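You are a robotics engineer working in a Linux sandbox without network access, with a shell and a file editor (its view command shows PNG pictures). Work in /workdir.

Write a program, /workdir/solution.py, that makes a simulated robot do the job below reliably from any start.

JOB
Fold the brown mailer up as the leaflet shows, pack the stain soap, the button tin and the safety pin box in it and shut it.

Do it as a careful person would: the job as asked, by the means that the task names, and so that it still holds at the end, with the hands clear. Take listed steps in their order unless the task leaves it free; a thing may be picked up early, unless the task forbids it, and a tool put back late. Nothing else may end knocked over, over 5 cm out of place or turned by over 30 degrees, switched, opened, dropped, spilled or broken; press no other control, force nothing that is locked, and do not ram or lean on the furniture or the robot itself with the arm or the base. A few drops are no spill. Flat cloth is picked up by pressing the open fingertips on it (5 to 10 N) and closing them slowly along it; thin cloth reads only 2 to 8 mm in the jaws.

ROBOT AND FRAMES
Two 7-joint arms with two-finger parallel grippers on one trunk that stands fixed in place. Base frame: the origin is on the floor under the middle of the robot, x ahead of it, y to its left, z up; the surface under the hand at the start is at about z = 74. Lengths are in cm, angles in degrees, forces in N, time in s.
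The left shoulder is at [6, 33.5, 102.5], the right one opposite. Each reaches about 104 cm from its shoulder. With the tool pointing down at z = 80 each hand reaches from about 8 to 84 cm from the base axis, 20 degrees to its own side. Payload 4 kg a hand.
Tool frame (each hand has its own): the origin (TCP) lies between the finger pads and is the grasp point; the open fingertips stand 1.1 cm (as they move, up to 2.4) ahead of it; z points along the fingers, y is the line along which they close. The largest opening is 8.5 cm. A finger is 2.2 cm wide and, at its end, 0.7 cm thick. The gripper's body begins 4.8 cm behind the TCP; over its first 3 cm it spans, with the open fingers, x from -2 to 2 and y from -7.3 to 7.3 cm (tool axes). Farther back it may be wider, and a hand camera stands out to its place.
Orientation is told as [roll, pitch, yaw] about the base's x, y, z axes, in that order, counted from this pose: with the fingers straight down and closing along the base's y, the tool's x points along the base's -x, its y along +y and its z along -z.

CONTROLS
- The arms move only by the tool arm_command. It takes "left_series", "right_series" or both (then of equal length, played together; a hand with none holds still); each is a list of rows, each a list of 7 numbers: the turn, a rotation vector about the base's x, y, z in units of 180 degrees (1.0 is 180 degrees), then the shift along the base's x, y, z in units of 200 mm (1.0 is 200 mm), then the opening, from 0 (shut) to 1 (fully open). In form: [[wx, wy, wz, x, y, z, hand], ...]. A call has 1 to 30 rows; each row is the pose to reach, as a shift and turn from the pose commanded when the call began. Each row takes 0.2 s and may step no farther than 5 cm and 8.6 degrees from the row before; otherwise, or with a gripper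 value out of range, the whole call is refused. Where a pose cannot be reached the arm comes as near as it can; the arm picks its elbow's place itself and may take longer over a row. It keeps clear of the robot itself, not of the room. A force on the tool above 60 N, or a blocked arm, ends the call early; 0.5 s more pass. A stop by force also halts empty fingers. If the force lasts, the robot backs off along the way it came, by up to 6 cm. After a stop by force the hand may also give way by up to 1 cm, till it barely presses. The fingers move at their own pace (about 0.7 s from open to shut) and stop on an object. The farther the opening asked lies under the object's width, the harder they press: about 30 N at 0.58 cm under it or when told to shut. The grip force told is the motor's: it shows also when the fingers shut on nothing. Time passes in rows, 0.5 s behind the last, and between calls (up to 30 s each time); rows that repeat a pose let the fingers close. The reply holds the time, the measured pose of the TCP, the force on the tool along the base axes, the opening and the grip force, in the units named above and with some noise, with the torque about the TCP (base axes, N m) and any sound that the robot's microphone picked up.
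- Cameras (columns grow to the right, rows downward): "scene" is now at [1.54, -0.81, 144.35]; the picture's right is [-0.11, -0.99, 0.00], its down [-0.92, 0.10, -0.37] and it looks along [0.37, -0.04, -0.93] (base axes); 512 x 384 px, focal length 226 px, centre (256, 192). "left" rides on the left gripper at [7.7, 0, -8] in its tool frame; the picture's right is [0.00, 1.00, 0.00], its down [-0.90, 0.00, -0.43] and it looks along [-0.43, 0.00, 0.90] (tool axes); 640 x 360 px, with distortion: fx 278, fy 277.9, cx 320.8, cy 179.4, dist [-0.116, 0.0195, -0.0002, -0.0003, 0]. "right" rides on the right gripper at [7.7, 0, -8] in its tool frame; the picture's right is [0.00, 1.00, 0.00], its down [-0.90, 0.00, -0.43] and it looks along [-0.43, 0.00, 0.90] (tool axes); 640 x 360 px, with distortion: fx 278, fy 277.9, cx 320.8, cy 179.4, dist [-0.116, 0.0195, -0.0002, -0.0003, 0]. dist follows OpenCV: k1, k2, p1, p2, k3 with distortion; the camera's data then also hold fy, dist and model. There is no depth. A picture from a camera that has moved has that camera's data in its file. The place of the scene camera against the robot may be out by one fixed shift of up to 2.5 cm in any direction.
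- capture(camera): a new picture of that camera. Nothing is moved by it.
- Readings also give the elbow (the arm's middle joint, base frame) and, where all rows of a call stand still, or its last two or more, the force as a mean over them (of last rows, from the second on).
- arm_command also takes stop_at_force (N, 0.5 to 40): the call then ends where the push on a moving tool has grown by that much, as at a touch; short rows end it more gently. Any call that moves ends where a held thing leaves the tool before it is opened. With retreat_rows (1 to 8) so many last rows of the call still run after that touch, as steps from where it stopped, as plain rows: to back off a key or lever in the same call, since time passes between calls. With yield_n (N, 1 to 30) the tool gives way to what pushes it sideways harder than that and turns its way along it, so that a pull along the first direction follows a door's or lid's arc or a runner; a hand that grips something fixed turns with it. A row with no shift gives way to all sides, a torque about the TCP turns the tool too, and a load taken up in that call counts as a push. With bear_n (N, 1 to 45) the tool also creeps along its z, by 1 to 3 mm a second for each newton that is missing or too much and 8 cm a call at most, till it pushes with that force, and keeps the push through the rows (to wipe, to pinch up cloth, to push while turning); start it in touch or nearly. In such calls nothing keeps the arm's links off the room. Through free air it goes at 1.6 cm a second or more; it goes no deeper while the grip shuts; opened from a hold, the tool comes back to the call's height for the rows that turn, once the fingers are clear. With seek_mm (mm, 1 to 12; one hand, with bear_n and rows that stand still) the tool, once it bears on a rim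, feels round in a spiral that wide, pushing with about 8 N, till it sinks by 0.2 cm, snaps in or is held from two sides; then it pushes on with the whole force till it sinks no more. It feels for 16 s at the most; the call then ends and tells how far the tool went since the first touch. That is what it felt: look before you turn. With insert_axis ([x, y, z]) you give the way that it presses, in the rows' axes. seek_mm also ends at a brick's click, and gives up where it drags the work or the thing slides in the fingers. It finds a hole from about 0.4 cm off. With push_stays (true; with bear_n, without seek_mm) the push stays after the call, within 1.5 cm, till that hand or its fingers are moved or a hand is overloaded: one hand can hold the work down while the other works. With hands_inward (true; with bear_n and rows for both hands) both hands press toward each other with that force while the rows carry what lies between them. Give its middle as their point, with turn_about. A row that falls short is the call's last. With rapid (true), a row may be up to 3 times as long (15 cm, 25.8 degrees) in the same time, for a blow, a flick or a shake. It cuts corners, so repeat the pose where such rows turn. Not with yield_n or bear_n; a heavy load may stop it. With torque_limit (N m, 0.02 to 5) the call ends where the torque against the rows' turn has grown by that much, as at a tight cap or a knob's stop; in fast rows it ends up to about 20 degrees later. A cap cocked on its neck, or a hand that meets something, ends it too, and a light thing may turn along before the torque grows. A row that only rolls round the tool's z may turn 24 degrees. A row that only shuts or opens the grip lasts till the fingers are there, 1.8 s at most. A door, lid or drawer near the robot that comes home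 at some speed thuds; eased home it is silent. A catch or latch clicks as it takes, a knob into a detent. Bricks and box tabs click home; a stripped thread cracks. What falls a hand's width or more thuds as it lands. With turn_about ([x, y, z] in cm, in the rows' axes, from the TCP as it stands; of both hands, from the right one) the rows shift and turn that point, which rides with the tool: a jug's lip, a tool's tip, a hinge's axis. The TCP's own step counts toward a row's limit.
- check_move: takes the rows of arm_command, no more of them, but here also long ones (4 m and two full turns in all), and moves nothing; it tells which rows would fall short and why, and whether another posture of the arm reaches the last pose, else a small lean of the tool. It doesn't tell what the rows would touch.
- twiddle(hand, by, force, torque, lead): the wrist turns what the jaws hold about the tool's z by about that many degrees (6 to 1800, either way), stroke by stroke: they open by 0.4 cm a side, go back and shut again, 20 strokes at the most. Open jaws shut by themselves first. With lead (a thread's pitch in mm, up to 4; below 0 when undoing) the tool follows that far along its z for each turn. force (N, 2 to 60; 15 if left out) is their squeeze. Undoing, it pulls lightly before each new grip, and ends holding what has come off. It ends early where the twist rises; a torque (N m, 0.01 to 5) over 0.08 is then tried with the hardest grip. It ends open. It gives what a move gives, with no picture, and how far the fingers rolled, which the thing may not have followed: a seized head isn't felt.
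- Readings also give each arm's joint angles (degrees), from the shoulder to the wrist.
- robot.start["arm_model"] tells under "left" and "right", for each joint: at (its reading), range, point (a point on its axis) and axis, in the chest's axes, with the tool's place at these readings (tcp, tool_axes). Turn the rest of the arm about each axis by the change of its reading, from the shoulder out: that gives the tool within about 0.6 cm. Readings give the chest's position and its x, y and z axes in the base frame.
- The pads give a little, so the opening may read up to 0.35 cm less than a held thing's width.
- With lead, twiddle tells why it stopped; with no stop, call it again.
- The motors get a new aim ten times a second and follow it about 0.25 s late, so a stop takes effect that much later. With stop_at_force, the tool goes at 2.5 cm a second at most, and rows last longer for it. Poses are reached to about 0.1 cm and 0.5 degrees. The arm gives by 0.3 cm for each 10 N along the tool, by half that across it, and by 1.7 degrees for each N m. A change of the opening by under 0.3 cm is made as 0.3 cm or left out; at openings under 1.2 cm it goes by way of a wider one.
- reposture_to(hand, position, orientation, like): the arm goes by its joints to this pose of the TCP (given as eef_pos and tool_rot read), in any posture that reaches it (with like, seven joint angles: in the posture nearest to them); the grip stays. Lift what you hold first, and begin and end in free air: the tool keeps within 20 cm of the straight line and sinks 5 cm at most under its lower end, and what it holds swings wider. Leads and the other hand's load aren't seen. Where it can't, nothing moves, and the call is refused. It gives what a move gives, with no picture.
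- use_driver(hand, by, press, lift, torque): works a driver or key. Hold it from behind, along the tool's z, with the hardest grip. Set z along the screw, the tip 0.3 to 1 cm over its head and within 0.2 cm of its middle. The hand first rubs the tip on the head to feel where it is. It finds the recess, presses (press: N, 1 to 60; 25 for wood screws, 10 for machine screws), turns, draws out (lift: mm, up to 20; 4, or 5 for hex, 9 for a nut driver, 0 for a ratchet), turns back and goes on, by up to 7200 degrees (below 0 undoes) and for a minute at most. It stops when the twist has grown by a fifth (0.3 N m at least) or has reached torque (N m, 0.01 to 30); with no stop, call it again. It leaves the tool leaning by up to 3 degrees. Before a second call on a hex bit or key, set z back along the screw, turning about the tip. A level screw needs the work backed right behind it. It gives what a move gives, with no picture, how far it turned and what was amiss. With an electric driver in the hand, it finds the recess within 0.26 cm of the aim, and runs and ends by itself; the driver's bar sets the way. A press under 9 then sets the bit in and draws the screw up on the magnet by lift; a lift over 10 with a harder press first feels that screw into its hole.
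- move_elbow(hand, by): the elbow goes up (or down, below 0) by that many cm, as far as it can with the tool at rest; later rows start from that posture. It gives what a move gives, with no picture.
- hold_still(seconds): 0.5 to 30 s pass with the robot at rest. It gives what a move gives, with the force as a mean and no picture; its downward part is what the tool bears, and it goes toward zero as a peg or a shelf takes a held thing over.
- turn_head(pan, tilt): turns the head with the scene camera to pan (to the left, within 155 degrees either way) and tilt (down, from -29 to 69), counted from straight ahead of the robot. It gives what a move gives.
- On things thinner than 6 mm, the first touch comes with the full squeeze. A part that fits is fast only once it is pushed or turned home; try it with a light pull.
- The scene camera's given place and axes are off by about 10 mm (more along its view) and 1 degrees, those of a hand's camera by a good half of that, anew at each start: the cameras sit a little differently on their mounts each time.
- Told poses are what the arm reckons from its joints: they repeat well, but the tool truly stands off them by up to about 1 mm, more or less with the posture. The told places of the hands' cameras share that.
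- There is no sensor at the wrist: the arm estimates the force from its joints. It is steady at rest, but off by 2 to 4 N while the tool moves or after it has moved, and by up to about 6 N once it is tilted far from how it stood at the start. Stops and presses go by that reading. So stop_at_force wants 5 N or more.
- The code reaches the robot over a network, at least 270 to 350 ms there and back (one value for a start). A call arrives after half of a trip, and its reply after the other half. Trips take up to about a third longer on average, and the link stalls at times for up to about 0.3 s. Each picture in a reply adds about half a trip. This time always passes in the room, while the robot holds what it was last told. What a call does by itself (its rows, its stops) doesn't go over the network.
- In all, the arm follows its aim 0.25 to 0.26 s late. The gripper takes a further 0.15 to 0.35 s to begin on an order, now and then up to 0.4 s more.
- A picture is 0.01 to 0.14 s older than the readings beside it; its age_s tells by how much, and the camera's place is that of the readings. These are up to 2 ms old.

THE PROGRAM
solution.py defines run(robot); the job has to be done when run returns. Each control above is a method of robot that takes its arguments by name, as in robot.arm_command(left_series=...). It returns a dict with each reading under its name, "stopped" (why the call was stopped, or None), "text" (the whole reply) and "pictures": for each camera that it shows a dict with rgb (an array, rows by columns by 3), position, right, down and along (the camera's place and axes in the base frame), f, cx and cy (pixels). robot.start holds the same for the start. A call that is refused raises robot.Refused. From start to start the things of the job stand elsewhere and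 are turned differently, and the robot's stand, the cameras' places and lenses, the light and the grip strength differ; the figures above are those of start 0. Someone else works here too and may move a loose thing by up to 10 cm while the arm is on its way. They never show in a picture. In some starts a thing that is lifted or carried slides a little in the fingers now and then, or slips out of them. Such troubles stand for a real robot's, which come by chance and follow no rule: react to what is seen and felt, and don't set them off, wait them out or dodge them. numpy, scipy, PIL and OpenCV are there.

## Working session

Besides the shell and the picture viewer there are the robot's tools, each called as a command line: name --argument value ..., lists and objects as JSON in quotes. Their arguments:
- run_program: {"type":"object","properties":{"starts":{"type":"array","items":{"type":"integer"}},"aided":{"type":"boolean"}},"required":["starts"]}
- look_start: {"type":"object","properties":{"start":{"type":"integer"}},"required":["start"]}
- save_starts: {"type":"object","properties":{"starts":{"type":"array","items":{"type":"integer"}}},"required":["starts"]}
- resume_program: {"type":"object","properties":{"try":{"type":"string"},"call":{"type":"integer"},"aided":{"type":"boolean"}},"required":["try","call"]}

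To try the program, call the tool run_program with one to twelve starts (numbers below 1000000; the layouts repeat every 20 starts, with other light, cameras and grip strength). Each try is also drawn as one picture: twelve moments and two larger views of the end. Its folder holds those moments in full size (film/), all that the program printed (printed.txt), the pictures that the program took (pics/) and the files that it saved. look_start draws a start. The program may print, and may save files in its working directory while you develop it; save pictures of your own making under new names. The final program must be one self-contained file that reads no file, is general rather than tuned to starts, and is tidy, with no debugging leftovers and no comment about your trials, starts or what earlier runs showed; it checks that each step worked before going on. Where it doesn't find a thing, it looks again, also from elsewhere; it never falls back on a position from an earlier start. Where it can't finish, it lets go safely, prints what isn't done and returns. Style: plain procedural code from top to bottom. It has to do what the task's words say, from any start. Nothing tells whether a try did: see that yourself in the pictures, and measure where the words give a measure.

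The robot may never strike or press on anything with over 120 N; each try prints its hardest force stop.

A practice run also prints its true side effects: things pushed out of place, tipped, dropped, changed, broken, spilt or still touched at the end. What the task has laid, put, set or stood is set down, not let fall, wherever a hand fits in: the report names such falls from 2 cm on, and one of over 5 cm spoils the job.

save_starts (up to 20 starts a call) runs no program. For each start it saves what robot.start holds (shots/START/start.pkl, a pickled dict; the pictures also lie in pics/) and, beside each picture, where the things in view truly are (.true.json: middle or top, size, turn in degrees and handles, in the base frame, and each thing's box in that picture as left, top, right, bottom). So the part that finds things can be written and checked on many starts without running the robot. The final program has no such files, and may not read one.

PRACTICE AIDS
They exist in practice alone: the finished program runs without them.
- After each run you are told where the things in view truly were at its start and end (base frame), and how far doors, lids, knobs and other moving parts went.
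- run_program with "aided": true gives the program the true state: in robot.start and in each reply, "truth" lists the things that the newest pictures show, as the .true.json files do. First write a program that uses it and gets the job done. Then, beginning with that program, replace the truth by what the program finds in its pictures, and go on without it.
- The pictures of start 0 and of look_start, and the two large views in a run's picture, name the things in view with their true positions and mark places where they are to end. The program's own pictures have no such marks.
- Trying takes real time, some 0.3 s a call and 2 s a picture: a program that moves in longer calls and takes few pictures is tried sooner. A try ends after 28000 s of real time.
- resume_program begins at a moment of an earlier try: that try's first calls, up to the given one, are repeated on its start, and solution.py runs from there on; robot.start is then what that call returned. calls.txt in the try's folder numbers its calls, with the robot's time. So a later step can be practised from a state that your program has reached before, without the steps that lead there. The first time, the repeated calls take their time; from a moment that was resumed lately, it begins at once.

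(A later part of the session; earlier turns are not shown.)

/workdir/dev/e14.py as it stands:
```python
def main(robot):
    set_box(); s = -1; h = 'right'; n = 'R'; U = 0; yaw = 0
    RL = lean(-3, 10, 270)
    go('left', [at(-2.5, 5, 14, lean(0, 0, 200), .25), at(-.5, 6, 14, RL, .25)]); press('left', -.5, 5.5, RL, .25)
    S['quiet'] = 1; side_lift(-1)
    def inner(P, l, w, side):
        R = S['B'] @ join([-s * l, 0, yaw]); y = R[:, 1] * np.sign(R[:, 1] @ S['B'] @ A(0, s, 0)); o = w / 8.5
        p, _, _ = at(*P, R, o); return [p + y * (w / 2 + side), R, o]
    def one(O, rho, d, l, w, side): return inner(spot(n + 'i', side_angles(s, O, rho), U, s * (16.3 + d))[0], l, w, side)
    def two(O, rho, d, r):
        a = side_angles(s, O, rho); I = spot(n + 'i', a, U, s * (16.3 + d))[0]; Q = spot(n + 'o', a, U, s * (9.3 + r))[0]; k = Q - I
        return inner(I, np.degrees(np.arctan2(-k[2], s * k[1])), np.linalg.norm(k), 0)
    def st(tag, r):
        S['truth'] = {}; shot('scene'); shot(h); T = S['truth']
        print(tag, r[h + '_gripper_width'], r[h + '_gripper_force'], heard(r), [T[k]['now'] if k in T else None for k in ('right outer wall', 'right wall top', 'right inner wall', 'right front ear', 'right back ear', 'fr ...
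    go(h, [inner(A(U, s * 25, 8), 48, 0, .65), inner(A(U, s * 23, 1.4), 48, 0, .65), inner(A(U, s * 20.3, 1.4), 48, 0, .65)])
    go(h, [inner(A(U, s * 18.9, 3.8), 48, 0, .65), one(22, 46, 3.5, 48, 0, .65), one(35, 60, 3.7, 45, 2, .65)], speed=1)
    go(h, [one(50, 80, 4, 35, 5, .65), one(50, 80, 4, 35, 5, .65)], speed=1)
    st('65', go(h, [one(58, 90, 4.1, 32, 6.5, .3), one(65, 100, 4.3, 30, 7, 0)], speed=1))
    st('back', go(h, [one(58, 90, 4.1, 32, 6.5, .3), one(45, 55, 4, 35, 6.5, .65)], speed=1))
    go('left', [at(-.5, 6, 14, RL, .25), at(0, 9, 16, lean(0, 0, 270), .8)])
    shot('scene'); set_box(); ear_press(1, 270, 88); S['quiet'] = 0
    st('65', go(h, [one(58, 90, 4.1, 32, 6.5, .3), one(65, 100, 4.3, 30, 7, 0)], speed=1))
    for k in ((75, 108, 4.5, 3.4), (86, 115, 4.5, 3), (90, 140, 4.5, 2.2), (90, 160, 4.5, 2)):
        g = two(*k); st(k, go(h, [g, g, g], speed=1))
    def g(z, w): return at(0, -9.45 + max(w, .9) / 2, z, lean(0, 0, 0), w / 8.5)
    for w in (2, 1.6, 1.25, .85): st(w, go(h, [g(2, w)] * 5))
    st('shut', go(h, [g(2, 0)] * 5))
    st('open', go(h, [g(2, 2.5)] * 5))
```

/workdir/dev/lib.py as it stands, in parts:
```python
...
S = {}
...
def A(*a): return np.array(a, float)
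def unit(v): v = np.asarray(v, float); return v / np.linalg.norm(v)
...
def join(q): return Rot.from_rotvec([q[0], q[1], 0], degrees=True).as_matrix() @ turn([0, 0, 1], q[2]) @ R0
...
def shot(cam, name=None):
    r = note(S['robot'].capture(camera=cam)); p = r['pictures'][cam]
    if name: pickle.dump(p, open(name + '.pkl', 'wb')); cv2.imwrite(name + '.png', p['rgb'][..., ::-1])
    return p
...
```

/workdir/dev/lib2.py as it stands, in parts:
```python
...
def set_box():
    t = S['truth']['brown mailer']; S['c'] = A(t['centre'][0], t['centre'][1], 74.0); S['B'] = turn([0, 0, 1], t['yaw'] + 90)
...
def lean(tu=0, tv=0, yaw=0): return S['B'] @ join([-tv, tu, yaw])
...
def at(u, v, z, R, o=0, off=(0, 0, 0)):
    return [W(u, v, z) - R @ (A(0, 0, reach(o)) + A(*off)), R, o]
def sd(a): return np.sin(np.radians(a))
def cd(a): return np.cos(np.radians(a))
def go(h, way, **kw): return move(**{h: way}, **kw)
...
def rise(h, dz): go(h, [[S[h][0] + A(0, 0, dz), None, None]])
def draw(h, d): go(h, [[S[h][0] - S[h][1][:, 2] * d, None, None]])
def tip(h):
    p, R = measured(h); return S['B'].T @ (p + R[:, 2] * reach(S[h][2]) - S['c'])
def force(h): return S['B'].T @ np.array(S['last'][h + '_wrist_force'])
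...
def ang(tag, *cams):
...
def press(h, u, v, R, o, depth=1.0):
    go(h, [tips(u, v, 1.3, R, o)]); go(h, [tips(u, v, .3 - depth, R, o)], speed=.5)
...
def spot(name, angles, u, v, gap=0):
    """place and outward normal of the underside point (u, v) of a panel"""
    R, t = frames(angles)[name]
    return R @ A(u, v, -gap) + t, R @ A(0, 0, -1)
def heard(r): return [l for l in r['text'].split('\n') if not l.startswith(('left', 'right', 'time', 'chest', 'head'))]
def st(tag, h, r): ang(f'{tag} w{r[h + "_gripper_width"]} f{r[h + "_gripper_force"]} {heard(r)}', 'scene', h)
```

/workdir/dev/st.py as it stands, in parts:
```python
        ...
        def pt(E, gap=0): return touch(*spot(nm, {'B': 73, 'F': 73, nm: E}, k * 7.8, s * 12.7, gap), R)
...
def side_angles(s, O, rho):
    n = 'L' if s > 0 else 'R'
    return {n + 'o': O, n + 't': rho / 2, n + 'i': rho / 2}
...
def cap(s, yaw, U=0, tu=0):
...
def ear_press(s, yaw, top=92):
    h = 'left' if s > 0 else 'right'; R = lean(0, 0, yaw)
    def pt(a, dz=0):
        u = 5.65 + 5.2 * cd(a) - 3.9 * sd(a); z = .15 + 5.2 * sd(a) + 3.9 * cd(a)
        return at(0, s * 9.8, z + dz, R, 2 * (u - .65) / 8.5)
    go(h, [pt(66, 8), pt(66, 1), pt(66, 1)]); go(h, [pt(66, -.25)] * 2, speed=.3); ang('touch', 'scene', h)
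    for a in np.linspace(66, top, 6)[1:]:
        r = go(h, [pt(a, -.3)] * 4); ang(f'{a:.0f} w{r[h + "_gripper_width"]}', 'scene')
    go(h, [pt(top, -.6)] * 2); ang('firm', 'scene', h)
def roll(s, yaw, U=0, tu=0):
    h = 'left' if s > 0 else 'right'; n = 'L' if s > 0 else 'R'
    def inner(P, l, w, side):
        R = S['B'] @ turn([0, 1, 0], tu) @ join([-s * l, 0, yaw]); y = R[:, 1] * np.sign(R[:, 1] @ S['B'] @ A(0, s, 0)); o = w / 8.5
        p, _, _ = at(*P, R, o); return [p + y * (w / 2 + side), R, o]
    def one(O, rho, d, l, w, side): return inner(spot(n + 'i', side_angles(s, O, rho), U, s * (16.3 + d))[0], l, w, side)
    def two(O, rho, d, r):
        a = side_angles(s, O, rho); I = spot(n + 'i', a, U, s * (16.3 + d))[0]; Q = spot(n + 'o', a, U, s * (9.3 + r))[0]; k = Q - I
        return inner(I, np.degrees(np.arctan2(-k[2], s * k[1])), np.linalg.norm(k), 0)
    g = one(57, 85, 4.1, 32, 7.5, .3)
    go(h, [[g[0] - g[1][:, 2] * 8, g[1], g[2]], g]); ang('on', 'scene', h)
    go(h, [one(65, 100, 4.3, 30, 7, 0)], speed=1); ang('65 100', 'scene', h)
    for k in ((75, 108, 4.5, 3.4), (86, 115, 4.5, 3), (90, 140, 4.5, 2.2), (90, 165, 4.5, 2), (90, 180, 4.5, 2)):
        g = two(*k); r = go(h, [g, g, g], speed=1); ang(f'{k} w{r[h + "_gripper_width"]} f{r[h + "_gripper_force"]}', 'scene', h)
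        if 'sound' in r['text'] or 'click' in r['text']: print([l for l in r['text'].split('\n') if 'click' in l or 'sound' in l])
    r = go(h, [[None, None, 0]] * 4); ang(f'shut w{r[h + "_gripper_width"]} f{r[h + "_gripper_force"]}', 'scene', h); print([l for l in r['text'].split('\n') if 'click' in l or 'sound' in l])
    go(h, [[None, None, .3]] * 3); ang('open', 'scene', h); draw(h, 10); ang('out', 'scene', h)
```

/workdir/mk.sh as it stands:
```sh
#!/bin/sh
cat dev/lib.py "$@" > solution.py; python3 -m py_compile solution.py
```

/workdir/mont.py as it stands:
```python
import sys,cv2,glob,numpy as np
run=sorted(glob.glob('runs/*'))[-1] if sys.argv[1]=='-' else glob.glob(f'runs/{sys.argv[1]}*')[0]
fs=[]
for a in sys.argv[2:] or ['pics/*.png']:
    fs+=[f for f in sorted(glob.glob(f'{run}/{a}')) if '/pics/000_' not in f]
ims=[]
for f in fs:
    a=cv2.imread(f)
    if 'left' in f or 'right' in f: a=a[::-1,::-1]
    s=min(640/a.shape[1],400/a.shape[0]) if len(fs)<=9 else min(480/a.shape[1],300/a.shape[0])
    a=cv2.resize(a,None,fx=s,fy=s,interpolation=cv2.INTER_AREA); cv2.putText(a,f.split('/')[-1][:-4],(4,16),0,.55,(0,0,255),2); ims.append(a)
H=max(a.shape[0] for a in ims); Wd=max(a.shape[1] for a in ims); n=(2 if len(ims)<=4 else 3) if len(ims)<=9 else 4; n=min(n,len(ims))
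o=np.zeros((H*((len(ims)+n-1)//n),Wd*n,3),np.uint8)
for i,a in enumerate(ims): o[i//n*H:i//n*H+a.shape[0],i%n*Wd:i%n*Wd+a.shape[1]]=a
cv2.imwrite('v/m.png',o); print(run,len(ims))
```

resume_program --try "021_start15" --call 94 --aided true

```text
start 15: the program ran to its end; ended at 323 s after 64 calls; force stops 0; side effects: kit box left front ear is still touched; kit box left back ear is still touched; kit box right side is still touched; kit box right roll is still touched; kit box right inner is still touched; picture: runs/030_start15/film.png
truly, at the start (base frame, cm): brown mailer middle [37.6, 12.8, 74.1], turned -92.0 degrees; stain soap middle [50.4, -28.5, 75.7], turned -97.0 degrees; brown mailer inside top [38.0, 12.8, 74.3], turned -92.0 degrees; button tin middle [41.5, -26.8, 75.7], turned -101.0 degrees; safety pin box middle [58.7, -30.2, 75.7], turned -106.0 degrees; brown mailer back wall middle [46.4, 12.6, 74.1], turned to -0.0 degrees (shut 90.0, open 0.0); brown mailer right back ear middle [46.0, 1.1, 74.1], turned to 0.0 degrees (shut 90.0, open 0.0); brown mailer right outer wall middle [37.3, 0.3, 74.1], turned to -0.0 degrees (shut 90.0, open 0.0); brown mailer lid middle [55.1, 12.4, 74.1], turned to -0.0 degrees (shut 90.0, open 0.0); brown mailer right lid wing middle [54.8, 1.8, 74.1], turned to 0.0 degrees (shut 90.0, open 0.0); goods board middle [50.4, -28.5, 74.4], turned -101.0 degrees; brown mailer right wall top middle [37.2, -3.2, 74.1], turned to 0.0 degrees (shut 90.0, open 0.0); brown mailer right inner wall middle [37.1, -6.6, 74.1], turned to 0.0 degrees (shut 90.0, open 0.0); brown mailer left back ear middle [46.6, 24.1, 74.1], turned to 0.0 degrees (shut 90.0, open 0.0); brown mailer front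 wall middle [28.8, 13.1, 74.1], turned to 0.0 degrees (shut 90.0, open 0.0); brown mailer right front ear middle [28.6, 1.6, 74.1], turned to -0.0 degrees (shut 90.0, open 0.0)
truly, at the end (base frame, cm): brown mailer middle [43.0, 14.4, 74.1], turned -90.0 degrees; stain soap middle [50.4, -28.5, 75.7], turned -97.0 degrees; brown mailer inside top [43.4, 14.4, 74.3], turned -90.0 degrees; button tin middle [41.5, -26.8, 75.7], turned -101.0 degrees; safety pin box middle [58.7, -30.2, 75.7], turned -106.0 degrees; brown mailer right wall top middle [43.0, 5.4, 80.4], turned to 97.0 degrees (shut 90.0, open 0.0); brown mailer right outer wall middle [43.0, 5.1, 77.3], turned to 89.2 degrees (shut 90.0, open 0.0); brown mailer right inner wall middle [43.0, 8.6, 79.3], turned to 14.6 degrees (shut 90.0, open 0.0); brown mailer right back ear middle [46.3, 5.5, 77.3], turned to 92.2 degrees (shut 90.0, open 0.0); brown mailer right front ear middle [39.8, 5.4, 77.2], turned to 89.5 degrees (shut 90.0, open 0.0); brown mailer left front ear middle [39.9, 24.0, 77.2], turned to 76.3 degrees (shut 90.0, open 0.0); brown mailer left back ear middle [46.6, 24.3, 77.3], turned to 69.8 degrees (shut 90.0, open 0.0); brown mailer left outer wall middle [43.1, 26.9, 74.2], turned to 0.0 degrees (shut 90.0, open 0.0); brown mailer right lid wing middle [49.8, 3.9, 85.9], turned to 0.0 degrees (shut 90.0, open 0.0); brown mailer left wall top middle [43.2, 30.4, 74.2], turned to -0.0 degrees (shut 90.0, open 0.0); brown mailer back wall middle [48.9, 14.4, 77.3], turned to 86.0 degrees (shut 90.0, open 0.0)
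truly, parts that move: brown mailer back wall turns from 90 (shut) to 0 (open) degrees: -0 at the start, -0 to 86.4 on the way, 86 at the end; brown mailer right back ear turns from 90 (shut) to 0 (open) degrees: 0 at the start, 0 to 93.1 on the way, 92.2 at the end; brown mailer right outer wall turns from 90 (shut) to 0 (open) degrees: -0 at the start, -0 to 89.2 on the way, 89.2 at the end; brown mailer lid turns from 90 (shut) to 0 (open) degrees: -0 at the start, -3.3 to -0 on the way, -3.3 at the end; brown mailer right lid wing turns from 90 (shut) to 0 (open) degrees: 0 at the start, 0 to 0 on the way, 0 at the end; brown mailer right wall top turns from 90 (shut) to 0 (open) degrees: 0 at the start, 0 to 97 on the way, 97 at the end; brown mailer right inner wall turns from 90 (shut) to 0 (open) degrees: 0 at the start, 0 to 19.9 on the way, 14.6 at the end; brown mailer left back ear turns from 90 (shut) to 0 (open) degrees: 0 at the start, 0 to 73.8 on the way, 69.8 at the end
65 7.0 0.4 [] [76.4, 73.8, 7.8, 83.3, 82.7, 67.1, 64.4] [ -0.06 -10.62   6.02] [ 1. -1.  2.]
back 6.53 0.0 [] [48.3, 43.4, 2.3, 76.3, 77.6, 67.1, 64.4] [ -0.05 -16.65   7.02] [ 3.  1. -2.]
65 7.03 0.9 [] [76.3, 70.7, 7.0, 89.1, 87.9, None, None] [ -0.03 -10.63   6.12] [ 2. -2.  1.]
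(75, 108, 4.5, 3.4) 5.48 0.4 [] [86.9, 81.3, 8.7, 89.4, 89.2, None, None] [-0.   -8.2   5.12] [ 2. -1.  1.]
(86, 115, 4.5, 3) 5.68 10.2 [] [87.0, 81.3, 11.9, 89.4, 89.2, None, None] [ 0.03 -6.92  5.34] [-0. -1. 18.]
(90, 140, 4.5, 2.2) 4.65 7.2 [] [87.0, 82.1, 8.0, 89.4, 89.1, 91.6, None] [ 0.09 -7.74  3.22] [-0. -6. 12.]
(90, 160, 4.5, 2) 3.8 11.1 [] [85.6, 92.5, 16.1, 89.3, 88.9, 91.2, None] [ 0.11 -8.25  2.58] [ 4. -2.  5.]
2 3.56 10.7 [] [88.0, 93.1, 19.2, 89.4, 92.8, None, 86.3] [ 0.13 -8.28  2.55] [-0. -2.  9.]
1.6 3.53 9.2 [] [87.5, 94.7, 18.0, 89.4, 89.2, None, 86.2] [ 0.13 -8.33  2.56] [-1.  0.  8.]
1.25 3.53 8.9 [] [87.6, 95.7, 16.8, 89.4, 89.2, None, 86.0] [ 0.13 -8.34  2.57] [0. 3. 8.]
0.85 3.53 8.6 [] [87.7, 96.4, 16.1, 89.4, 89.2, 91.1, None] [ 0.14 -8.51  2.55] [-1.  4.  7.]
shut 3.53 8.6 [] [87.7, 96.7, 15.7, 89.4, 89.2, None, 85.7] [ 0.14 -8.53  2.54] [-1.  4.  7.]
open 3.53 8.2 [] [89.2, 97.0, 14.6, 89.5, 92.2, None, 86.0] [ 0.13 -8.25  2.55] [-1. -4.  9.]
```

```bash
cd /workdir && python3 mont.py 030 'pics/*right.png'
```

```text
runs/030_start15 13
```

View /workdir/v/m.png

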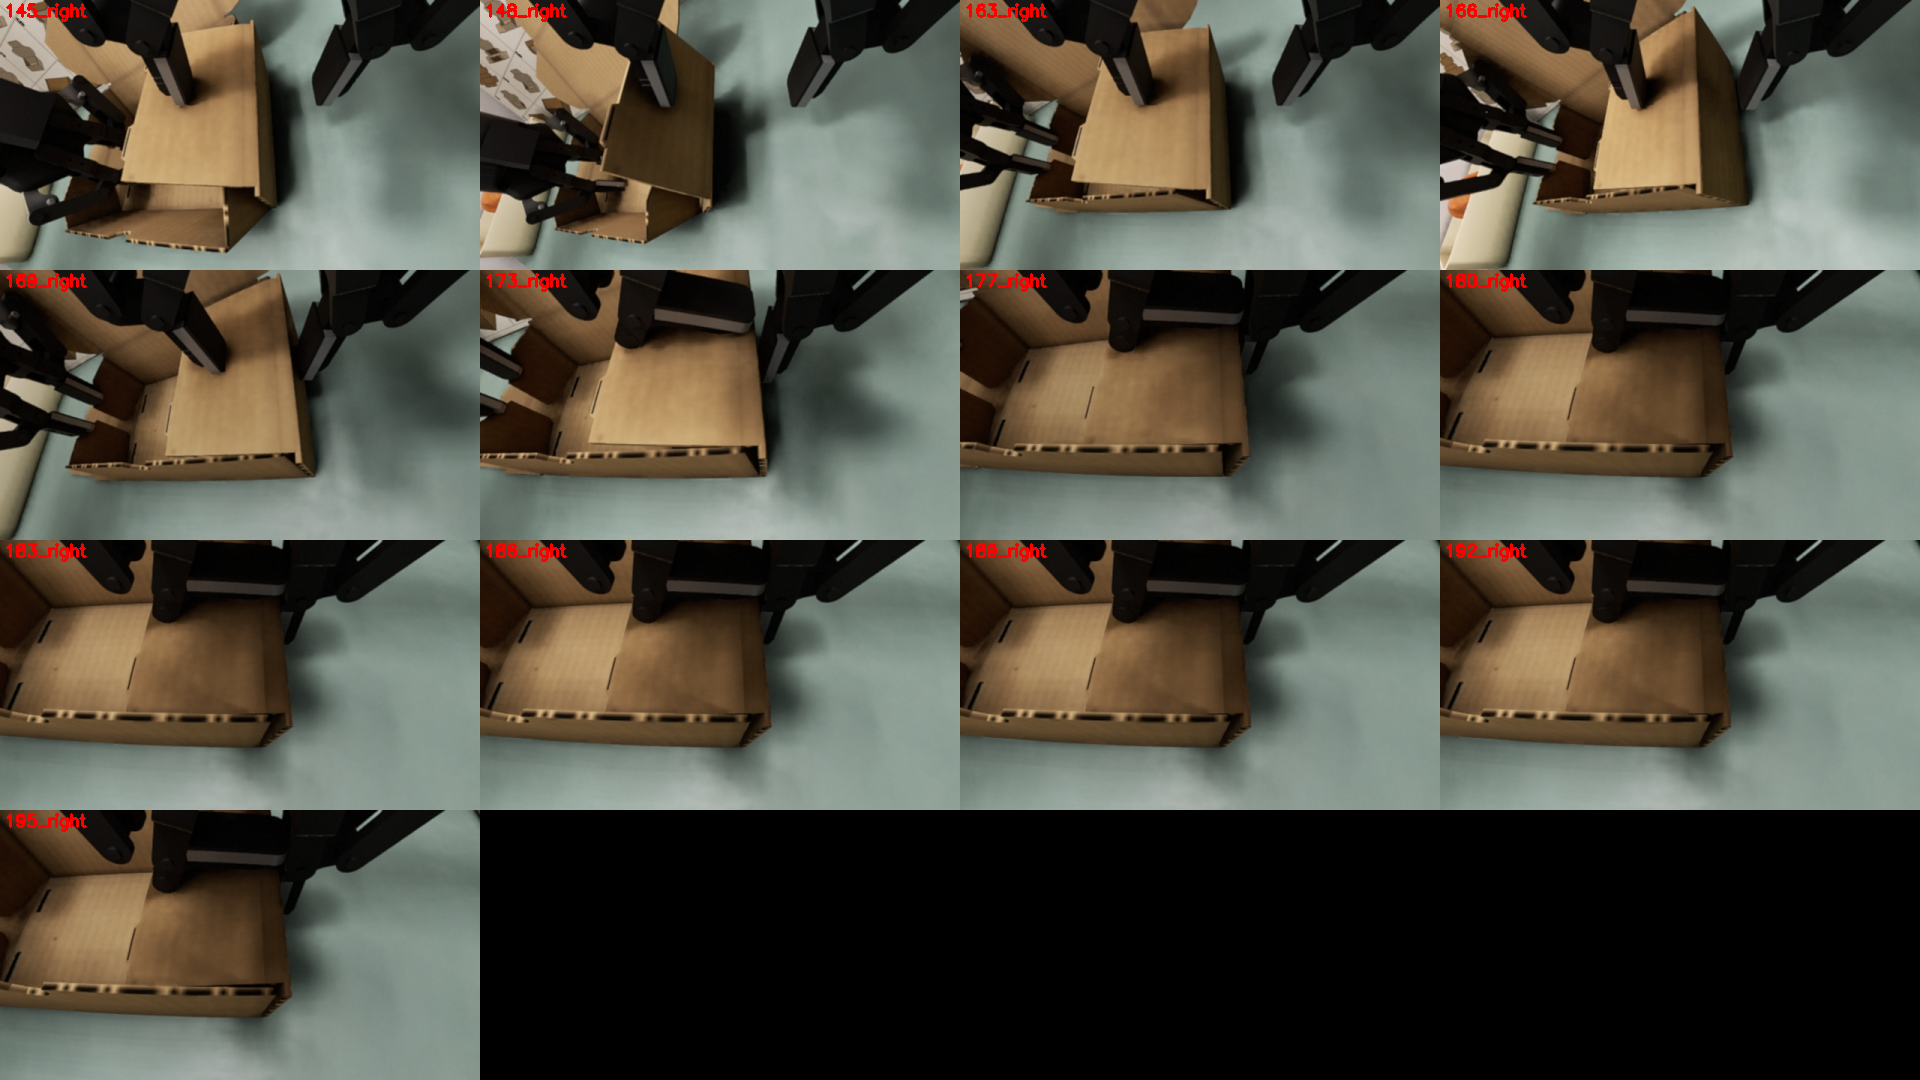

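```bash
cd /workdir
python3 - <<'E'
s=open('dev/st.py').read()
a=s.index("    for a in np.linspace(66, top, 6)[1:]:"); b=s.index("def roll(")
s=s[:a]+'''    for a in (72, 78, 84, 90, 95): r = go(h, [pt(a, -.3)] * 4)
    ang('stop', 'scene', h)
    r = go(h, [pt(top, -.3)] * 5); ang(f'eased {r[h + "_gripper_width"]}', 'scene', h)
'''+s[b:]
open('dev/st.py','w').write(s)
s=open('dev/e14.py').read()
s=s.replace("shot('scene'); set_box(); ear_press(1, 270, 88); S['quiet'] = 0","S['quiet'] = 0; shot('scene'); set_box(); ear_press(1, 270, 89)")
s=s.replace("g = two(*k); st(k, go(h, [g, g, g], speed=1))","g = two(*k); st(k, go(h, [g, g, g], speed=1))\n        if force(h)[2] > 12: return")
open('dev/e14.py','w').write(s)
E
./mk.sh dev/lib2.py dev/st.py dev/e14.py
```

```text
(no output)
```

resume_program --try "021_start15" --call 94 --aided true

```text
start 15: the program ran to its end; ended at 323 s after 68 calls; force stops 0; side effects: kit box right front ear is still touched; kit box left front ear is still touched; kit box right back ear is still touched; kit box left back ear is still touched; kit box right inner is still touched; picture: runs/031_start15/film.png
truly, at the start (base frame, cm): brown mailer middle [37.6, 12.8, 74.1], turned -92.0 degrees; stain soap middle [50.4, -28.5, 75.7], turned -97.0 degrees; brown mailer inside top [38.0, 12.8, 74.3], turned -92.0 degrees; button tin middle [41.5, -26.8, 75.7], turned -101.0 degrees; safety pin box middle [58.7, -30.2, 75.7], turned -106.0 degrees; brown mailer back wall middle [46.4, 12.6, 74.1], turned to -0.0 degrees (shut 90.0, open 0.0); brown mailer right back ear middle [46.0, 1.1, 74.1], turned to 0.0 degrees (shut 90.0, open 0.0); brown mailer right outer wall middle [37.3, 0.3, 74.1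], turned to -0.0 degrees (shut 90.0, open 0.0); brown mailer lid middle [55.1, 12.4, 74.1], turned to -0.0 degrees (shut 90.0, open 0.0); brown mailer right lid wing middle [54.8, 1.8, 74.1], turned to 0.0 degrees (shut 90.0, open 0.0); goods board middle [50.4, -28.5, 74.4], turned -101.0 degrees; brown mailer right wall top middle [37.2, -3.2, 74.1], turned to 0.0 degrees (shut 90.0, open 0.0); brown mailer right inner wall middle [37.1, -6.6, 74.1], turned to 0.0 degrees (shut 90.0, open 0.0); brown mailer left back ear middle [46.6, 24.1, 74.1], turned to 0.0 degrees (shut 90.0, open 0.0); brown mailer front wall middle [28.8, 13.1, 74.1], turned to 0.0 degrees (shut 90.0, open 0.0); brown mailer right front ear middle [28.6, 1.6, 74.1], turned to -0.0 degrees (shut 90.0, open 0.0)
truly, at the end (base frame, cm): brown mailer middle [43.3, 15.7, 74.2], turned -89.0 degrees; stain soap middle [50.4, -28.5, 75.7], turned -97.0 degrees; brown mailer inside top [43.7, 15.8, 74.3], turned -89.0 degrees; button tin middle [41.5, -26.8, 75.7], turned -101.0 degrees; safety pin box middle [58.7, -30.2, 75.7], turned -106.0 degrees; brown mailer right front ear middle [40.1, 6.8, 77.4], turned to 91.9 degrees (shut 90.0, open 0.0); brown mailer right inner wall middle [43.5, 3.5, 75.6], turned to 36.5 degrees (shut 90.0, open 0.0); brown mailer right back ear middle [46.9, 6.9, 77.4], turned to 91.9 degrees (shut 90.0, open 0.0); brown mailer right outer wall middle [43.5, 3.2, 74.2], turned to -0.4 degrees (shut 90.0, open 0.0); brown mailer left front ear middle [39.8, 24.5, 77.3], turned to 95.5 degrees (shut 90.0, open 0.0); brown mailer left back ear middle [46.6, 24.8, 77.4], turned to 90.2 degrees (shut 90.0, open 0.0); brown mailer right wall top middle [43.5, 0.3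, 74.4], turned to 126.7 degrees (shut 90.0, open 0.0); brown mailer left outer wall middle [43.2, 28.2, 74.2], turned to 0.8 degrees (shut 90.0, open 0.0); brown mailer left lid wing middle [50.5, 26.4, 85.8], turned to -0.4 degrees (shut 90.0, open 0.0); brown mailer left wall top middle [43.1, 31.7, 74.2], turned to -0.0 degrees (shut 90.0, open 0.0); brown mailer front wall middle [37.5, 15.7, 77.3], turned to 86.1 degrees (shut 90.0, open 0.0)
truly, parts that move: brown mailer back wall turns from 90 (shut) to 0 (open) degrees: -0 at the start, -0 to 84.9 on the way, 84.9 at the end; brown mailer right back ear turns from 90 (shut) to 0 (open) degrees: 0 at the start, 0 to 91.9 on the way, 91.9 at the end; brown mailer right outer wall turns from 90 (shut) to 0 (open) degrees: -0 at the start, -6.7 to 31.6 on the way, -0.4 at the end; brown mailer lid turns from 90 (shut) to 0 (open) degrees: -0 at the start, -3.3 to -0 on the way, -3.3 at the end; brown mailer right lid wing turns from 90 (shut) to 0 (open) degrees: 0 at the start, 0 to 0 on the way, 0 at the end; brown mailer right wall top turns from 90 (shut) to 0 (open) degrees: 0 at the start, 0 to 126.7 on the way, 126.7 at the end; brown mailer right inner wall turns from 90 (shut) to 0 (open) degrees: 0 at the start, 0 to 41.3 on the way, 36.5 at the end; brown mailer left back ear turns from 90 (shut) to 0 (open) degrees: 0 at the start, 0 to 92.9 on the way, 90.2 at the end
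65 7.16 2.6 [] [22.6, 64.1, 30.1, 76.1, 77.4, 67.2, 64.6] [ -0.05 -10.75   6.07] [ 1. -4.  1.]
back 6.53 0.0 [] [14.2, 32.4, 19.9, 76.1, 77.4, 67.2, 64.6] [ -0.08 -16.66   6.98] [ 3.  2. -0.]
touch: Lfe=78 Lbe=73 Rfe=76 Rbe=77 Ro=14 Rt=32 Ri=20 box[0.  0.  0.1] y-89.0 tilt0 | L[0.02 9.84 6.44] F[ 1. -0.  6.] R[ -0.41 -17.35   6.97] F[ 3.  1. -2.]
stop: Lfe=77 Lbe=73 Lw=-0 Rfe=75 Rbe=77 Ro=10 Rt=32 Ri=20 box[0.  0.  0.2] y-89.0 tilt0 | L[0.1  9.84 4.94] F[-0. -1.  8.] R[ -0.41 -17.35   6.97] F[ 3.  1. -2.]
eased 2.48: Lfe=76 Lbe=72 Lw=-0 Rfe=75 Rbe=77 Ro=10 Rt=32 Ri=20 box[-0.1  0.   0.1] y-89.0 tilt0 | L[0.06 9.91 5.34] F[ 0. -1.  6.] R[ -0.41 -17.35   6.96] F[ 3.  1. -1.]
65 7.13 0.9 [] [15.0, 79.6, 36.9, 75.4, 77.4, None, None] [ -0.04 -10.68   6.06] [ 2. -3.  1.]
(75, 108, 4.5, 3.4) 5.41 1.1 [] [10.6, 112.5, 32.9, 88.4, 88.5, 85.7, None] [-0.04 -8.25  5.08] [ 3. -2.  1.]
(86, 115, 4.5, 3) 5.15 0.6 [] [7.5, 119.1, 32.1, 89.8, 89.8, 85.6, None] [ 0.   -7.35  4.25] [ 2. -3. -0.]
(90, 140, 4.5, 2.2) 3.96 0.0 [] [0.2, 126.4, 32.1, 88.9, 88.9, 85.6, None] [-0.03 -7.62  2.85] [-0. -0.  2.]
(90, 160, 4.5, 2) 2.48 0.8 [] [-0.0, 126.2, 32.0, 88.6, 88.6, 85.8, 84.4] [ 0.02 -8.01  2.63] [3. 0. 4.]
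2 2.28 10.9 [] [-0.4, 126.3, 32.2, 88.3, 88.4, 86.2, 84.6] [ 0.02 -8.23  2.36] [ 1. -0.  5.]
1.6 2.08 17.7 [] [-3.2, 125.6, 33.0, 86.3, 86.4, 86.3, 84.6] [ 0.01 -8.27  2.56] [2. 2. 8.]
1.25 1.95 20.0 [] [-4.4, 123.8, 35.2, 85.3, 85.5, 86.3, 84.7] [ 0.02 -8.32  2.67] [1. 3. 9.]
0.85 1.75 30.8 [] [-6.7, 119.3, 40.1, 83.2, 83.4, 86.5, 84.9] [ 0.03 -8.47  2.84] [ 1.  4. 11.]
shut 1.75 30.6 [] [-6.7, 118.2, 41.3, 83.2, 83.3, 86.5, 84.9] [ 0.03 -8.48  2.83] [ 1.  4. 11.]
open 2.48 1.1 [] [-0.5, 126.7, 36.5, 91.9, 91.9, 86.1, None] [-0.02 -8.19  2.08] [-1. -1.  2.]
```

```bash
cd /workdir
awk 'NR>=105 && NR<=135' runs/030_start15/calls.txt | tr '\n' ';'
```

```text
105 251.9 s arm_command;106 253.6 s arm_command;107 255.3 s arm_command;108 255.6 s capture;109 256.1 s capture;110 258.5 s arm_command;111 258.9 s capture;112 259.4 s capture;113 260.8 s arm_command;114 263.0 s arm_command;115 263.3 s capture;116 265.1 s arm_command;117 267.1 s arm_command;118 269.7 s arm_command;119 276.2 s arm_command;120 278.3 s arm_command;121 280.0 s arm_command;122 281.6 s arm_command;123 282.9 s arm_command;124 285.8 s arm_command;125 286.2 s capture;126 286.7 s capture;127 288.7 s arm_command;128 289.0 s capture;129 289.6 s capture;130 291.4 s arm_command;131 291.7 s capture;132 292.2 s capture;133 294.7 s arm_command;134 295.7 s arm_command;135 296.1 s capture;
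```

```bash
cd /workdir && cat >> dev/st.py <<'E'
def side_tools(s, yaw, U=0):
    h = 'left' if s > 0 else 'right'; n = 'L' if s > 0 else 'R'; side = 'left ' if s > 0 else 'right '
    def inner(P, l, w, side):
        R = S['B'] @ join([-s * l, 0, yaw]); y = R[:, 1] * np.sign(R[:, 1] @ S['B'] @ A(0, s, 0)); o = w / 8.5
        p, _, _ = at(*P, R, o); return [p + y * (w / 2 + side), R, o]
    def one(O, rho, d, l, w, side): return inner(spot(n + 'i', side_angles(s, O, rho), U, s * (16.3 + d))[0], l, w, side)
    def two(O, rho, d, r):
        a = side_angles(s, O, rho); I = spot(n + 'i', a, U, s * (16.3 + d))[0]; Q = spot(n + 'o', a, U, s * (9.3 + r))[0]; k = Q - I
        return inner(I, np.degrees(np.arctan2(-k[2], s * k[1])), np.linalg.norm(k), 0)
    def st(tag, r):
        S['truth'] = {}; shot('scene'); shot(h); T = S['truth']
        print(tag, r[h + '_gripper_width'], r[h + '_gripper_force'], heard(r), [T[k]['now'] if k in T else None for k in [side + k for k in ('outer wall', 'wall top', 'inner wall', 'front ear', 'back ear')] + ['front wall', 'back wall']], tip(h), force(h).round(0))
    return inner, one, two, st
def ear_pt(s, yaw, a, dz=0):
    u = 5.65 + 5.2 * cd(a) - 3.9 * sd(a); z = .15 + 5.2 * sd(a) + 3.9 * cd(a)
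    return at(0, s * 9.8, z + dz, lean(0, 0, yaw), 2 * (u - .65) / 8.5)
E
cat > dev/e15.py <<'E'
def main(robot):
    shot('scene'); set_box(); s = -1; h = 'right'; inner, one, two, st = side_tools(s, 0)
    go('left', [ear_pt(1, 270, 95, -.3)] * 5); go('left', [ear_pt(1, 270, 90.5, -.3)] * 5)
    st('65', go(h, [one(58, 90, 4.1, 32, 6.5, .3), one(65, 100, 4.3, 30, 7, 0)], speed=1))
    for k in ((75, 108, 4.5, 3.4), (86, 115, 4.5, 3), (90, 128, 4.5, 2.5), (90, 140, 4.5, 2.2), (90, 160, 4.5, 2)):
        g = two(*k); st(k, go(h, [g, g, g], speed=1))
        if force(h)[2] > 14: return
    def g(z, w): return at(0, -9.45 + max(w, .9) / 2, z, lean(0, 0, 0), w / 8.5)
    for w in (2, 1.6, 1.25, .85): st(w, go(h, [g(2, w)] * 5))
    st('shut', go(h, [g(2, 0)] * 5))
    st('open', go(h, [g(2, 2.5)] * 5))
E
./mk.sh dev/lib2.py dev/st.py dev/e15.py
```

```text
(no output)
```

resume_program --try "030_start15" --call 123 --aided true

```text
start 15: the program ran to its end; ended at 325 s after 40 calls; force stops 0; side effects: kit box left front ear is still touched; kit box left back ear is still touched; kit box lid is still touched; picture: runs/032_start15/film.png
truly, at the start (base frame, cm): brown mailer middle [37.6, 12.8, 74.1], turned -92.0 degrees; stain soap middle [50.4, -28.5, 75.7], turned -97.0 degrees; brown mailer inside top [38.0, 12.8, 74.3], turned -92.0 degrees; button tin middle [41.5, -26.8, 75.7], turned -101.0 degrees; safety pin box middle [58.7, -30.2, 75.7], turned -106.0 degrees; brown mailer back wall middle [46.4, 12.6, 74.1], turned to -0.0 degrees (shut 90.0, open 0.0); brown mailer right back ear middle [46.0, 1.1, 74.1], turned to 0.0 degrees (shut 90.0, open 0.0); brown mailer right outer wall middle [37.3, 0.3, 74.1],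 turned to -0.0 degrees (shut 90.0, open 0.0); brown mailer lid middle [55.1, 12.4, 74.1], turned to -0.0 degrees (shut 90.0, open 0.0); brown mailer right lid wing middle [54.8, 1.8, 74.1], turned to 0.0 degrees (shut 90.0, open 0.0); goods board middle [50.4, -28.5, 74.4], turned -101.0 degrees; brown mailer right wall top middle [37.2, -3.2, 74.1], turned to 0.0 degrees (shut 90.0, open 0.0); brown mailer right inner wall middle [37.1, -6.6, 74.1], turned to 0.0 degrees (shut 90.0, open 0.0); brown mailer left back ear middle [46.6, 24.1, 74.1], turned to 0.0 degrees (shut 90.0, open 0.0); brown mailer front wall middle [28.8, 13.1, 74.1], turned to 0.0 degrees (shut 90.0, open 0.0); brown mailer right front ear middle [28.6, 1.6, 74.1], turned to -0.0 degrees (shut 90.0, open 0.0)
truly, at the end (base frame, cm): brown mailer middle [43.2, 14.8, 74.1], turned -91.0 degrees; stain soap middle [50.4, -28.5, 75.7], turned -97.0 degrees; brown mailer inside top [43.6, 14.8, 74.3], turned -91.0 degrees; button tin middle [41.5, -26.8, 75.7], turned -101.0 degrees; safety pin box middle [58.7, -30.2, 75.7], turned -106.0 degrees; brown mailer right inner wall middle [43.1, 6.2, 77.5], turned to 98.2 degrees (shut 90.0, open 0.0); brown mailer right outer wall middle [43.1, 5.5, 77.3], turned to 89.6 degrees (shut 90.0, open 0.0); brown mailer right wall top middle [43.1, 5.8, 80.5], turned to 81.1 degrees (shut 90.0, open 0.0); brown mailer right front ear middle [40.0, 5.9, 77.1], turned to 89.5 degrees (shut 90.0, open 0.0); brown mailer right back ear middle [46.2, 5.8, 77.2], turned to 89.5 degrees (shut 90.0, open 0.0); brown mailer left front ear middle [40.2, 24.4, 77.1], turned to 77.1 degrees (shut 90.0, open 0.0); brown mailer left back ear middle [46.6, 24.6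, 77.2], turned to 71.8 degrees (shut 90.0, open 0.0); brown mailer left outer wall middle [43.4, 27.3, 74.2], turned to 0.4 degrees (shut 90.0, open 0.0); brown mailer left wall top middle [43.4, 30.8, 74.2], turned to -0.0 degrees (shut 90.0, open 0.0); brown mailer right lid wing middle [49.4, 4.2, 85.9], turned to 0.0 degrees (shut 90.0, open 0.0); brown mailer front wall middle [37.6, 14.9, 77.3], turned to 90.9 degrees (shut 90.0, open 0.0)
truly, parts that move: brown mailer back wall turns from 90 (shut) to 0 (open) degrees: -0 at the start, -0 to 92.2 on the way, 90.6 at the end; brown mailer right back ear turns from 90 (shut) to 0 (open) degrees: 0 at the start, 0 to 89.6 on the way, 89.5 at the end; brown mailer right outer wall turns from 90 (shut) to 0 (open) degrees: -0 at the start, -0 to 90.1 on the way, 89.6 at the end; brown mailer lid turns from 90 (shut) to 0 (open) degrees: -0 at the start, -3.3 to -0 on the way, -3.3 at the end; brown mailer right lid wing turns from 90 (shut) to 0 (open) degrees: 0 at the start, 0 to 0 on the way, 0 at the end; brown mailer right wall top turns from 90 (shut) to 0 (open) degrees: 0 at the start, 0 to 98.2 on the way, 81.1 at the end; brown mailer right inner wall turns from 90 (shut) to 0 (open) degrees: 0 at the start, 0 to 99.4 on the way, 98.2 at the end; brown mailer left back ear turns from 90 (shut) to 0 (open) degrees: 0 at the start, 0 to 73.8 on the way, 71.8 at the end
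65 7.03 0.8 [] [80.8, 68.5, 6.2, 89.0, 88.9, None, None] [ -0.03 -10.63   6.02] [ 2. -1.  1.]
(75, 108, 4.5, 3.4) 5.48 0.8 [] [90.1, 79.0, 8.0, 89.6, 89.6, None, None] [-0.01 -8.22  5.11] [ 1. -1.  1.]
(86, 115, 4.5, 3) 5.21 0.9 [] [89.3, 97.3, 8.4, 89.5, 89.5, None, None] [-0.06 -7.28  4.25] [ 1. -0.  1.]
(90, 128, 4.5, 2.5) 4.65 1.4 [] [89.2, 98.1, 23.7, 89.5, 89.5, None, None] [ 0.07 -7.3   3.49] [ 3. -3.  2.]
(90, 140, 4.5, 2.2) 3.99 1.5 [] [89.3, 98.1, 36.8, 89.5, 89.5, None, 90.3] [ 0.04 -7.57  2.92] [ 3. -2.  2.]
(90, 160, 4.5, 2) 2.57 1.8 [] [89.4, 98.2, 59.3, 89.5, 89.5, None, 90.3] [-0.03 -8.24  2.36] [ 1. -1.  2.]
2 2.38 11.3 [] [89.1, 97.8, 63.2, 89.5, 89.5, None, 90.3] [ 0.01 -8.35  2.27] [ 1. -2.  5.]
1.6 2.21 17.2 [] [89.1, 91.9, 71.4, 89.5, 89.5, None, 90.3] [-0.02 -8.44  2.3 ] [ 2. -1.  5.]
1.25 1.88 19.9 [] [89.0, 82.1, 85.5, 89.5, 89.5, None, 90.6] [ 0.06 -8.61  2.39] [ 2. -1.  6.]
0.85 0.96 1.5 [] [89.7, 81.1, 99.3, 89.5, 89.5, 91.0, None] [ 0.01 -9.01  1.96] [ 0.  0. -1.]
shut 0.92 33.8 [] [89.8, 81.0, 99.4, 89.5, 89.5, 91.0, None] [ 0.02 -9.03  1.97] [ 0. -0. -1.]
open 2.51 0.0 [] [89.6, 81.1, 98.2, 89.5, 89.5, 90.9, None] [ 0.   -8.23  2.  ] [ 0. -2. -2.]
```

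```bash
cd /workdir
tail -2 runs/032_start15/calls.txt
cat >> dev/st.py <<'E'
def side_raise(s, yaw):
    h = 'left' if s > 0 else 'right'; n = 'L' if s > 0 else 'R'; R = lean(0, 0, yaw); inner, one, two, st = side_tools(s, yaw)
    def cfg(O, rho): return {n + 'o': O, n + 't': rho - 9 if rho > 18 else rho / 2, n + 'i': 9 if rho > 18 else rho / 2}
    go(h, [at(0, s * 24.5, 12, R), at(0, s * 24.5, 1, R)])
    st('touch', go(h, [at(0, s * 24.5, -.1, R)] + [at(0, s * 23.2, -.15, R)] * 3, speed=.4))
    def edge(t):
        P = spot(n + 'i', cfg(8 * t, 78 * t), 0, s * 22.45, -.1)[0]
        P = P - unit(P - A(0, s * 9.3, .15)) * .3
        return at(0, P[1] + s * 1.05, P[2] - .25, R)
    def face(O, rho, d=4.5): P = spot(n + 'i', cfg(O, rho), 0, s * (16.3 + d))[0]; return at(0, P[1] + s * 1.05, P[2], R)
    st('half', go(h, [edge(t) for t in np.linspace(0, .5, 9)]))
    st('up', go(h, [edge(t) for t in np.linspace(.5, 1, 9)]))
    st('slid', go(h, [face(0, 88)], speed=.7))
    for a, b in (((0, 88), (25, 90)), ((25, 90), (50, 93)), ((50, 93), (72, 95))):
        st(b, go(h, [face(*k) for k in np.linspace(a, b, 6)]))
    st('rel', go(h, [face(*k) for k in np.linspace((72, 95), (25, 40), 8)] + [at(0, s * 20, 14, R)]))
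E
cat > dev/e16.py <<'E'
def main(robot):
    shot('scene'); set_box()
    draw('right', 12); go('left', [[S['left'][0] + A(0, 0, 1), None, .3]] * 3); rise('left', 10); ang('free', 'scene', 'left', 'right')
    RR = lean(-3, -10, -90)
    go('right', [at(-.5, -5.5, 16, RR, .25)]); press('right', -.5, -5, RR, .25); ang('held', 'scene', 'left', 'right')
    set_box(); side_raise(1, 270)
E
./mk.sh dev/lib2.py dev/st.py dev/e16.py
```

```text
162 324.1 s capture
163 324.6 s capture
```

resume_program --try "032_start15" --call 162 --aided true

```text
start 15: the program ran to its end; ended at 369 s after 38 calls; force stops 0; side effects: kit box is still touched; kit box front is still touched; picture: runs/033_start15/film.png
truly, at the start (base frame, cm): brown mailer middle [37.6, 12.8, 74.1], turned -92.0 degrees; stain soap middle [50.4, -28.5, 75.7], turned -97.0 degrees; brown mailer inside top [38.0, 12.8, 74.3], turned -92.0 degrees; button tin middle [41.5, -26.8, 75.7], turned -101.0 degrees; safety pin box middle [58.7, -30.2, 75.7], turned -106.0 degrees; brown mailer back wall middle [46.4, 12.6, 74.1], turned to -0.0 degrees (shut 90.0, open 0.0); brown mailer right back ear middle [46.0, 1.1, 74.1], turned to 0.0 degrees (shut 90.0, open 0.0); brown mailer right outer wall middle [37.3, 0.3, 74.1], turned to -0.0 degrees (shut 90.0, open 0.0); brown mailer lid middle [55.1, 12.4, 74.1], turned to -0.0 degrees (shut 90.0, open 0.0); brown mailer right lid wing middle [54.8, 1.8, 74.1], turned to 0.0 degrees (shut 90.0, open 0.0); goods board middle [50.4, -28.5, 74.4], turned -101.0 degrees; brown mailer right wall top middle [37.2, -3.2, 74.1], turned to 0.0 degrees (shut 90.0, open 0.0); brown mailer right inner wall middle [37.1, -6.6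, 74.1], turned to 0.0 degrees (shut 90.0, open 0.0); brown mailer left back ear middle [46.6, 24.1, 74.1], turned to 0.0 degrees (shut 90.0, open 0.0); brown mailer front wall middle [28.8, 13.1, 74.1], turned to 0.0 degrees (shut 90.0, open 0.0); brown mailer right front ear middle [28.6, 1.6, 74.1], turned to -0.0 degrees (shut 90.0, open 0.0)
truly, at the end (base frame, cm): brown mailer middle [43.1, 14.9, 74.1], turned -92.0 degrees; stain soap middle [50.4, -28.5, 75.7], turned -97.0 degrees; brown mailer inside top [43.5, 14.9, 74.3], turned -92.0 degrees; button tin middle [41.5, -26.8, 75.7], turned -101.0 degrees; safety pin box middle [58.7, -30.2, 75.7], turned -106.0 degrees; brown mailer right inner wall middle [42.9, 6.2, 77.5], turned to 97.7 degrees (shut 90.0, open 0.0); brown mailer right outer wall middle [42.8, 5.5, 77.3], turned to 89.6 degrees (shut 90.0, open 0.0); brown mailer right wall top middle [42.8, 5.8, 80.5], turned to 81.6 degrees (shut 90.0, open 0.0); brown mailer front wall middle [37.4, 15.0, 77.3], turned to 89.0 degrees (shut 90.0, open 0.0); brown mailer back wall middle [48.9, 14.7, 77.3], turned to 88.2 degrees (shut 90.0, open 0.0); brown mailer lid middle [49.6, 14.7, 85.9], turned to -5.1 degrees (shut 90.0, open 0.0); brown mailer left lid wing middle [50.0, 25.2, 85.9], turned to -0.8 degrees (shut 90.0, open 0.0); brown mailer right lid wing middle [49.3, 4.1, 85.9], turned to 0.0 degrees (shut 90.0, open 0.0); brown mailer left inner wall middle [43.6, 33.0, 77.0], turned to 7.3 degrees (shut 90.0, open 0.0); brown mailer left front ear middle [40.1, 24.5, 77.2], turned to 76.4 degrees (shut 90.0, open 0.0); brown mailer left back ear middle [46.8, 24.5, 77.2], turned to 71.7 degrees (shut 90.0, open 0.0)
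truly, parts that move: brown mailer back wall turns from 90 (shut) to 0 (open) degrees: -0 at the start, -0 to 90.1 on the way, 88.2 at the end; brown mailer right back ear turns from 90 (shut) to 0 (open) degrees: 0 at the start, 0 to 89.6 on the way, 89.5 at the end; brown mailer right outer wall turns from 90 (shut) to 0 (open) degrees: -0 at the start, -0 to 90.1 on the way, 89.6 at the end; brown mailer lid turns from 90 (shut) to 0 (open) degrees: -0 at the start, -7.5 to -0 on the way, -5.1 at the end; brown mailer right lid wing turns from 90 (shut) to 0 (open) degrees: 0 at the start, 0 to 0 on the way, 0 at the end; brown mailer right wall top turns from 90 (shut) to 0 (open) degrees: 0 at the start, 0 to 98.2 on the way, 81.6 at the end; brown mailer right inner wall turns from 90 (shut) to 0 (open) degrees: 0 at the start, 0 to 99.4 on the way, 97.7 at the end; brown mailer left back ear turns from 90 (shut) to 0 (open) degrees: 0 at the start, 0 to 72.7 on the way, 71.7 at the end
free: F=91 B=90 LID=-6 T=-1 Lfe=76 Lbe=71 Lw=-1 Rfe=90 Rbe=90 Ro=90 Rt=81 Ri=98 box[0.  0.  0.1] y-91.0 tilt0 | L[-0.    9.44 15.95] F[ 1. -1.  1.] R[-0.12 -8.57 13.99] F[ 1. -0. -3.]
held: F=89 B=90 LID=-5 T=-1 Lfe=76 Lbe=71 Lw=-1 Ro=90 Rt=82 Ri=98 box[-0.1 -0.   0.1] y-92.0 tilt0 | L[-0.04  9.42 15.95] F[1. 0. 1.] R[-0.33 -3.96  0.53] F[-0. -6. 14.]
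touch 0.0 23.6 [] [0.2, -0.0, -0.0, None, 71.2, 89.2, 89.8] [ 0.09 23.55  0.04] [-1.  6.  7.]
half 0.0 23.7 [] [-0.0, 25.7, 20.6, None, 71.2, 89.2, 89.7] [ 0.02 21.7   4.73] [1. 6. 2.]
up 0.0 26.5 [] [9.0, 59.5, 21.8, 76.5, 71.2, 89.2, 89.7] [-0.04 17.04  7.22] [-0.  1.  0.]
slid 0.0 24.2 [] [5.1, 65.6, 19.2, 76.5, 71.2, 89.1, 89.7] [-0.05 17.14  5.13] [0. 0. 1.]
(25, 90) 0.0 23.7 [] [13.3, 83.8, 18.8, 76.5, 71.7, 89.1, 88.2] [ 0.01 14.18  7.54] [-0.  2.  2.]
(50, 93) 0.0 26.6 [] [0.0, 43.1, 7.3, 76.5, 71.7, 89.1, 88.2] [ 0.01 10.48  8.2 ] [-0. -1.  1.]
(72, 95) 0.0 27.0 [] [0.0, 43.0, None, 76.4, 71.7, 89.1, 88.2] [-0.04  7.26  7.5 ] [-1.  0.  2.]
rel 0.0 26.9 [] [None, None, 7.3, 76.4, 71.7, 89.0, 88.2] [-0.08 20.04 13.92] [-1. -1. -2.]
```

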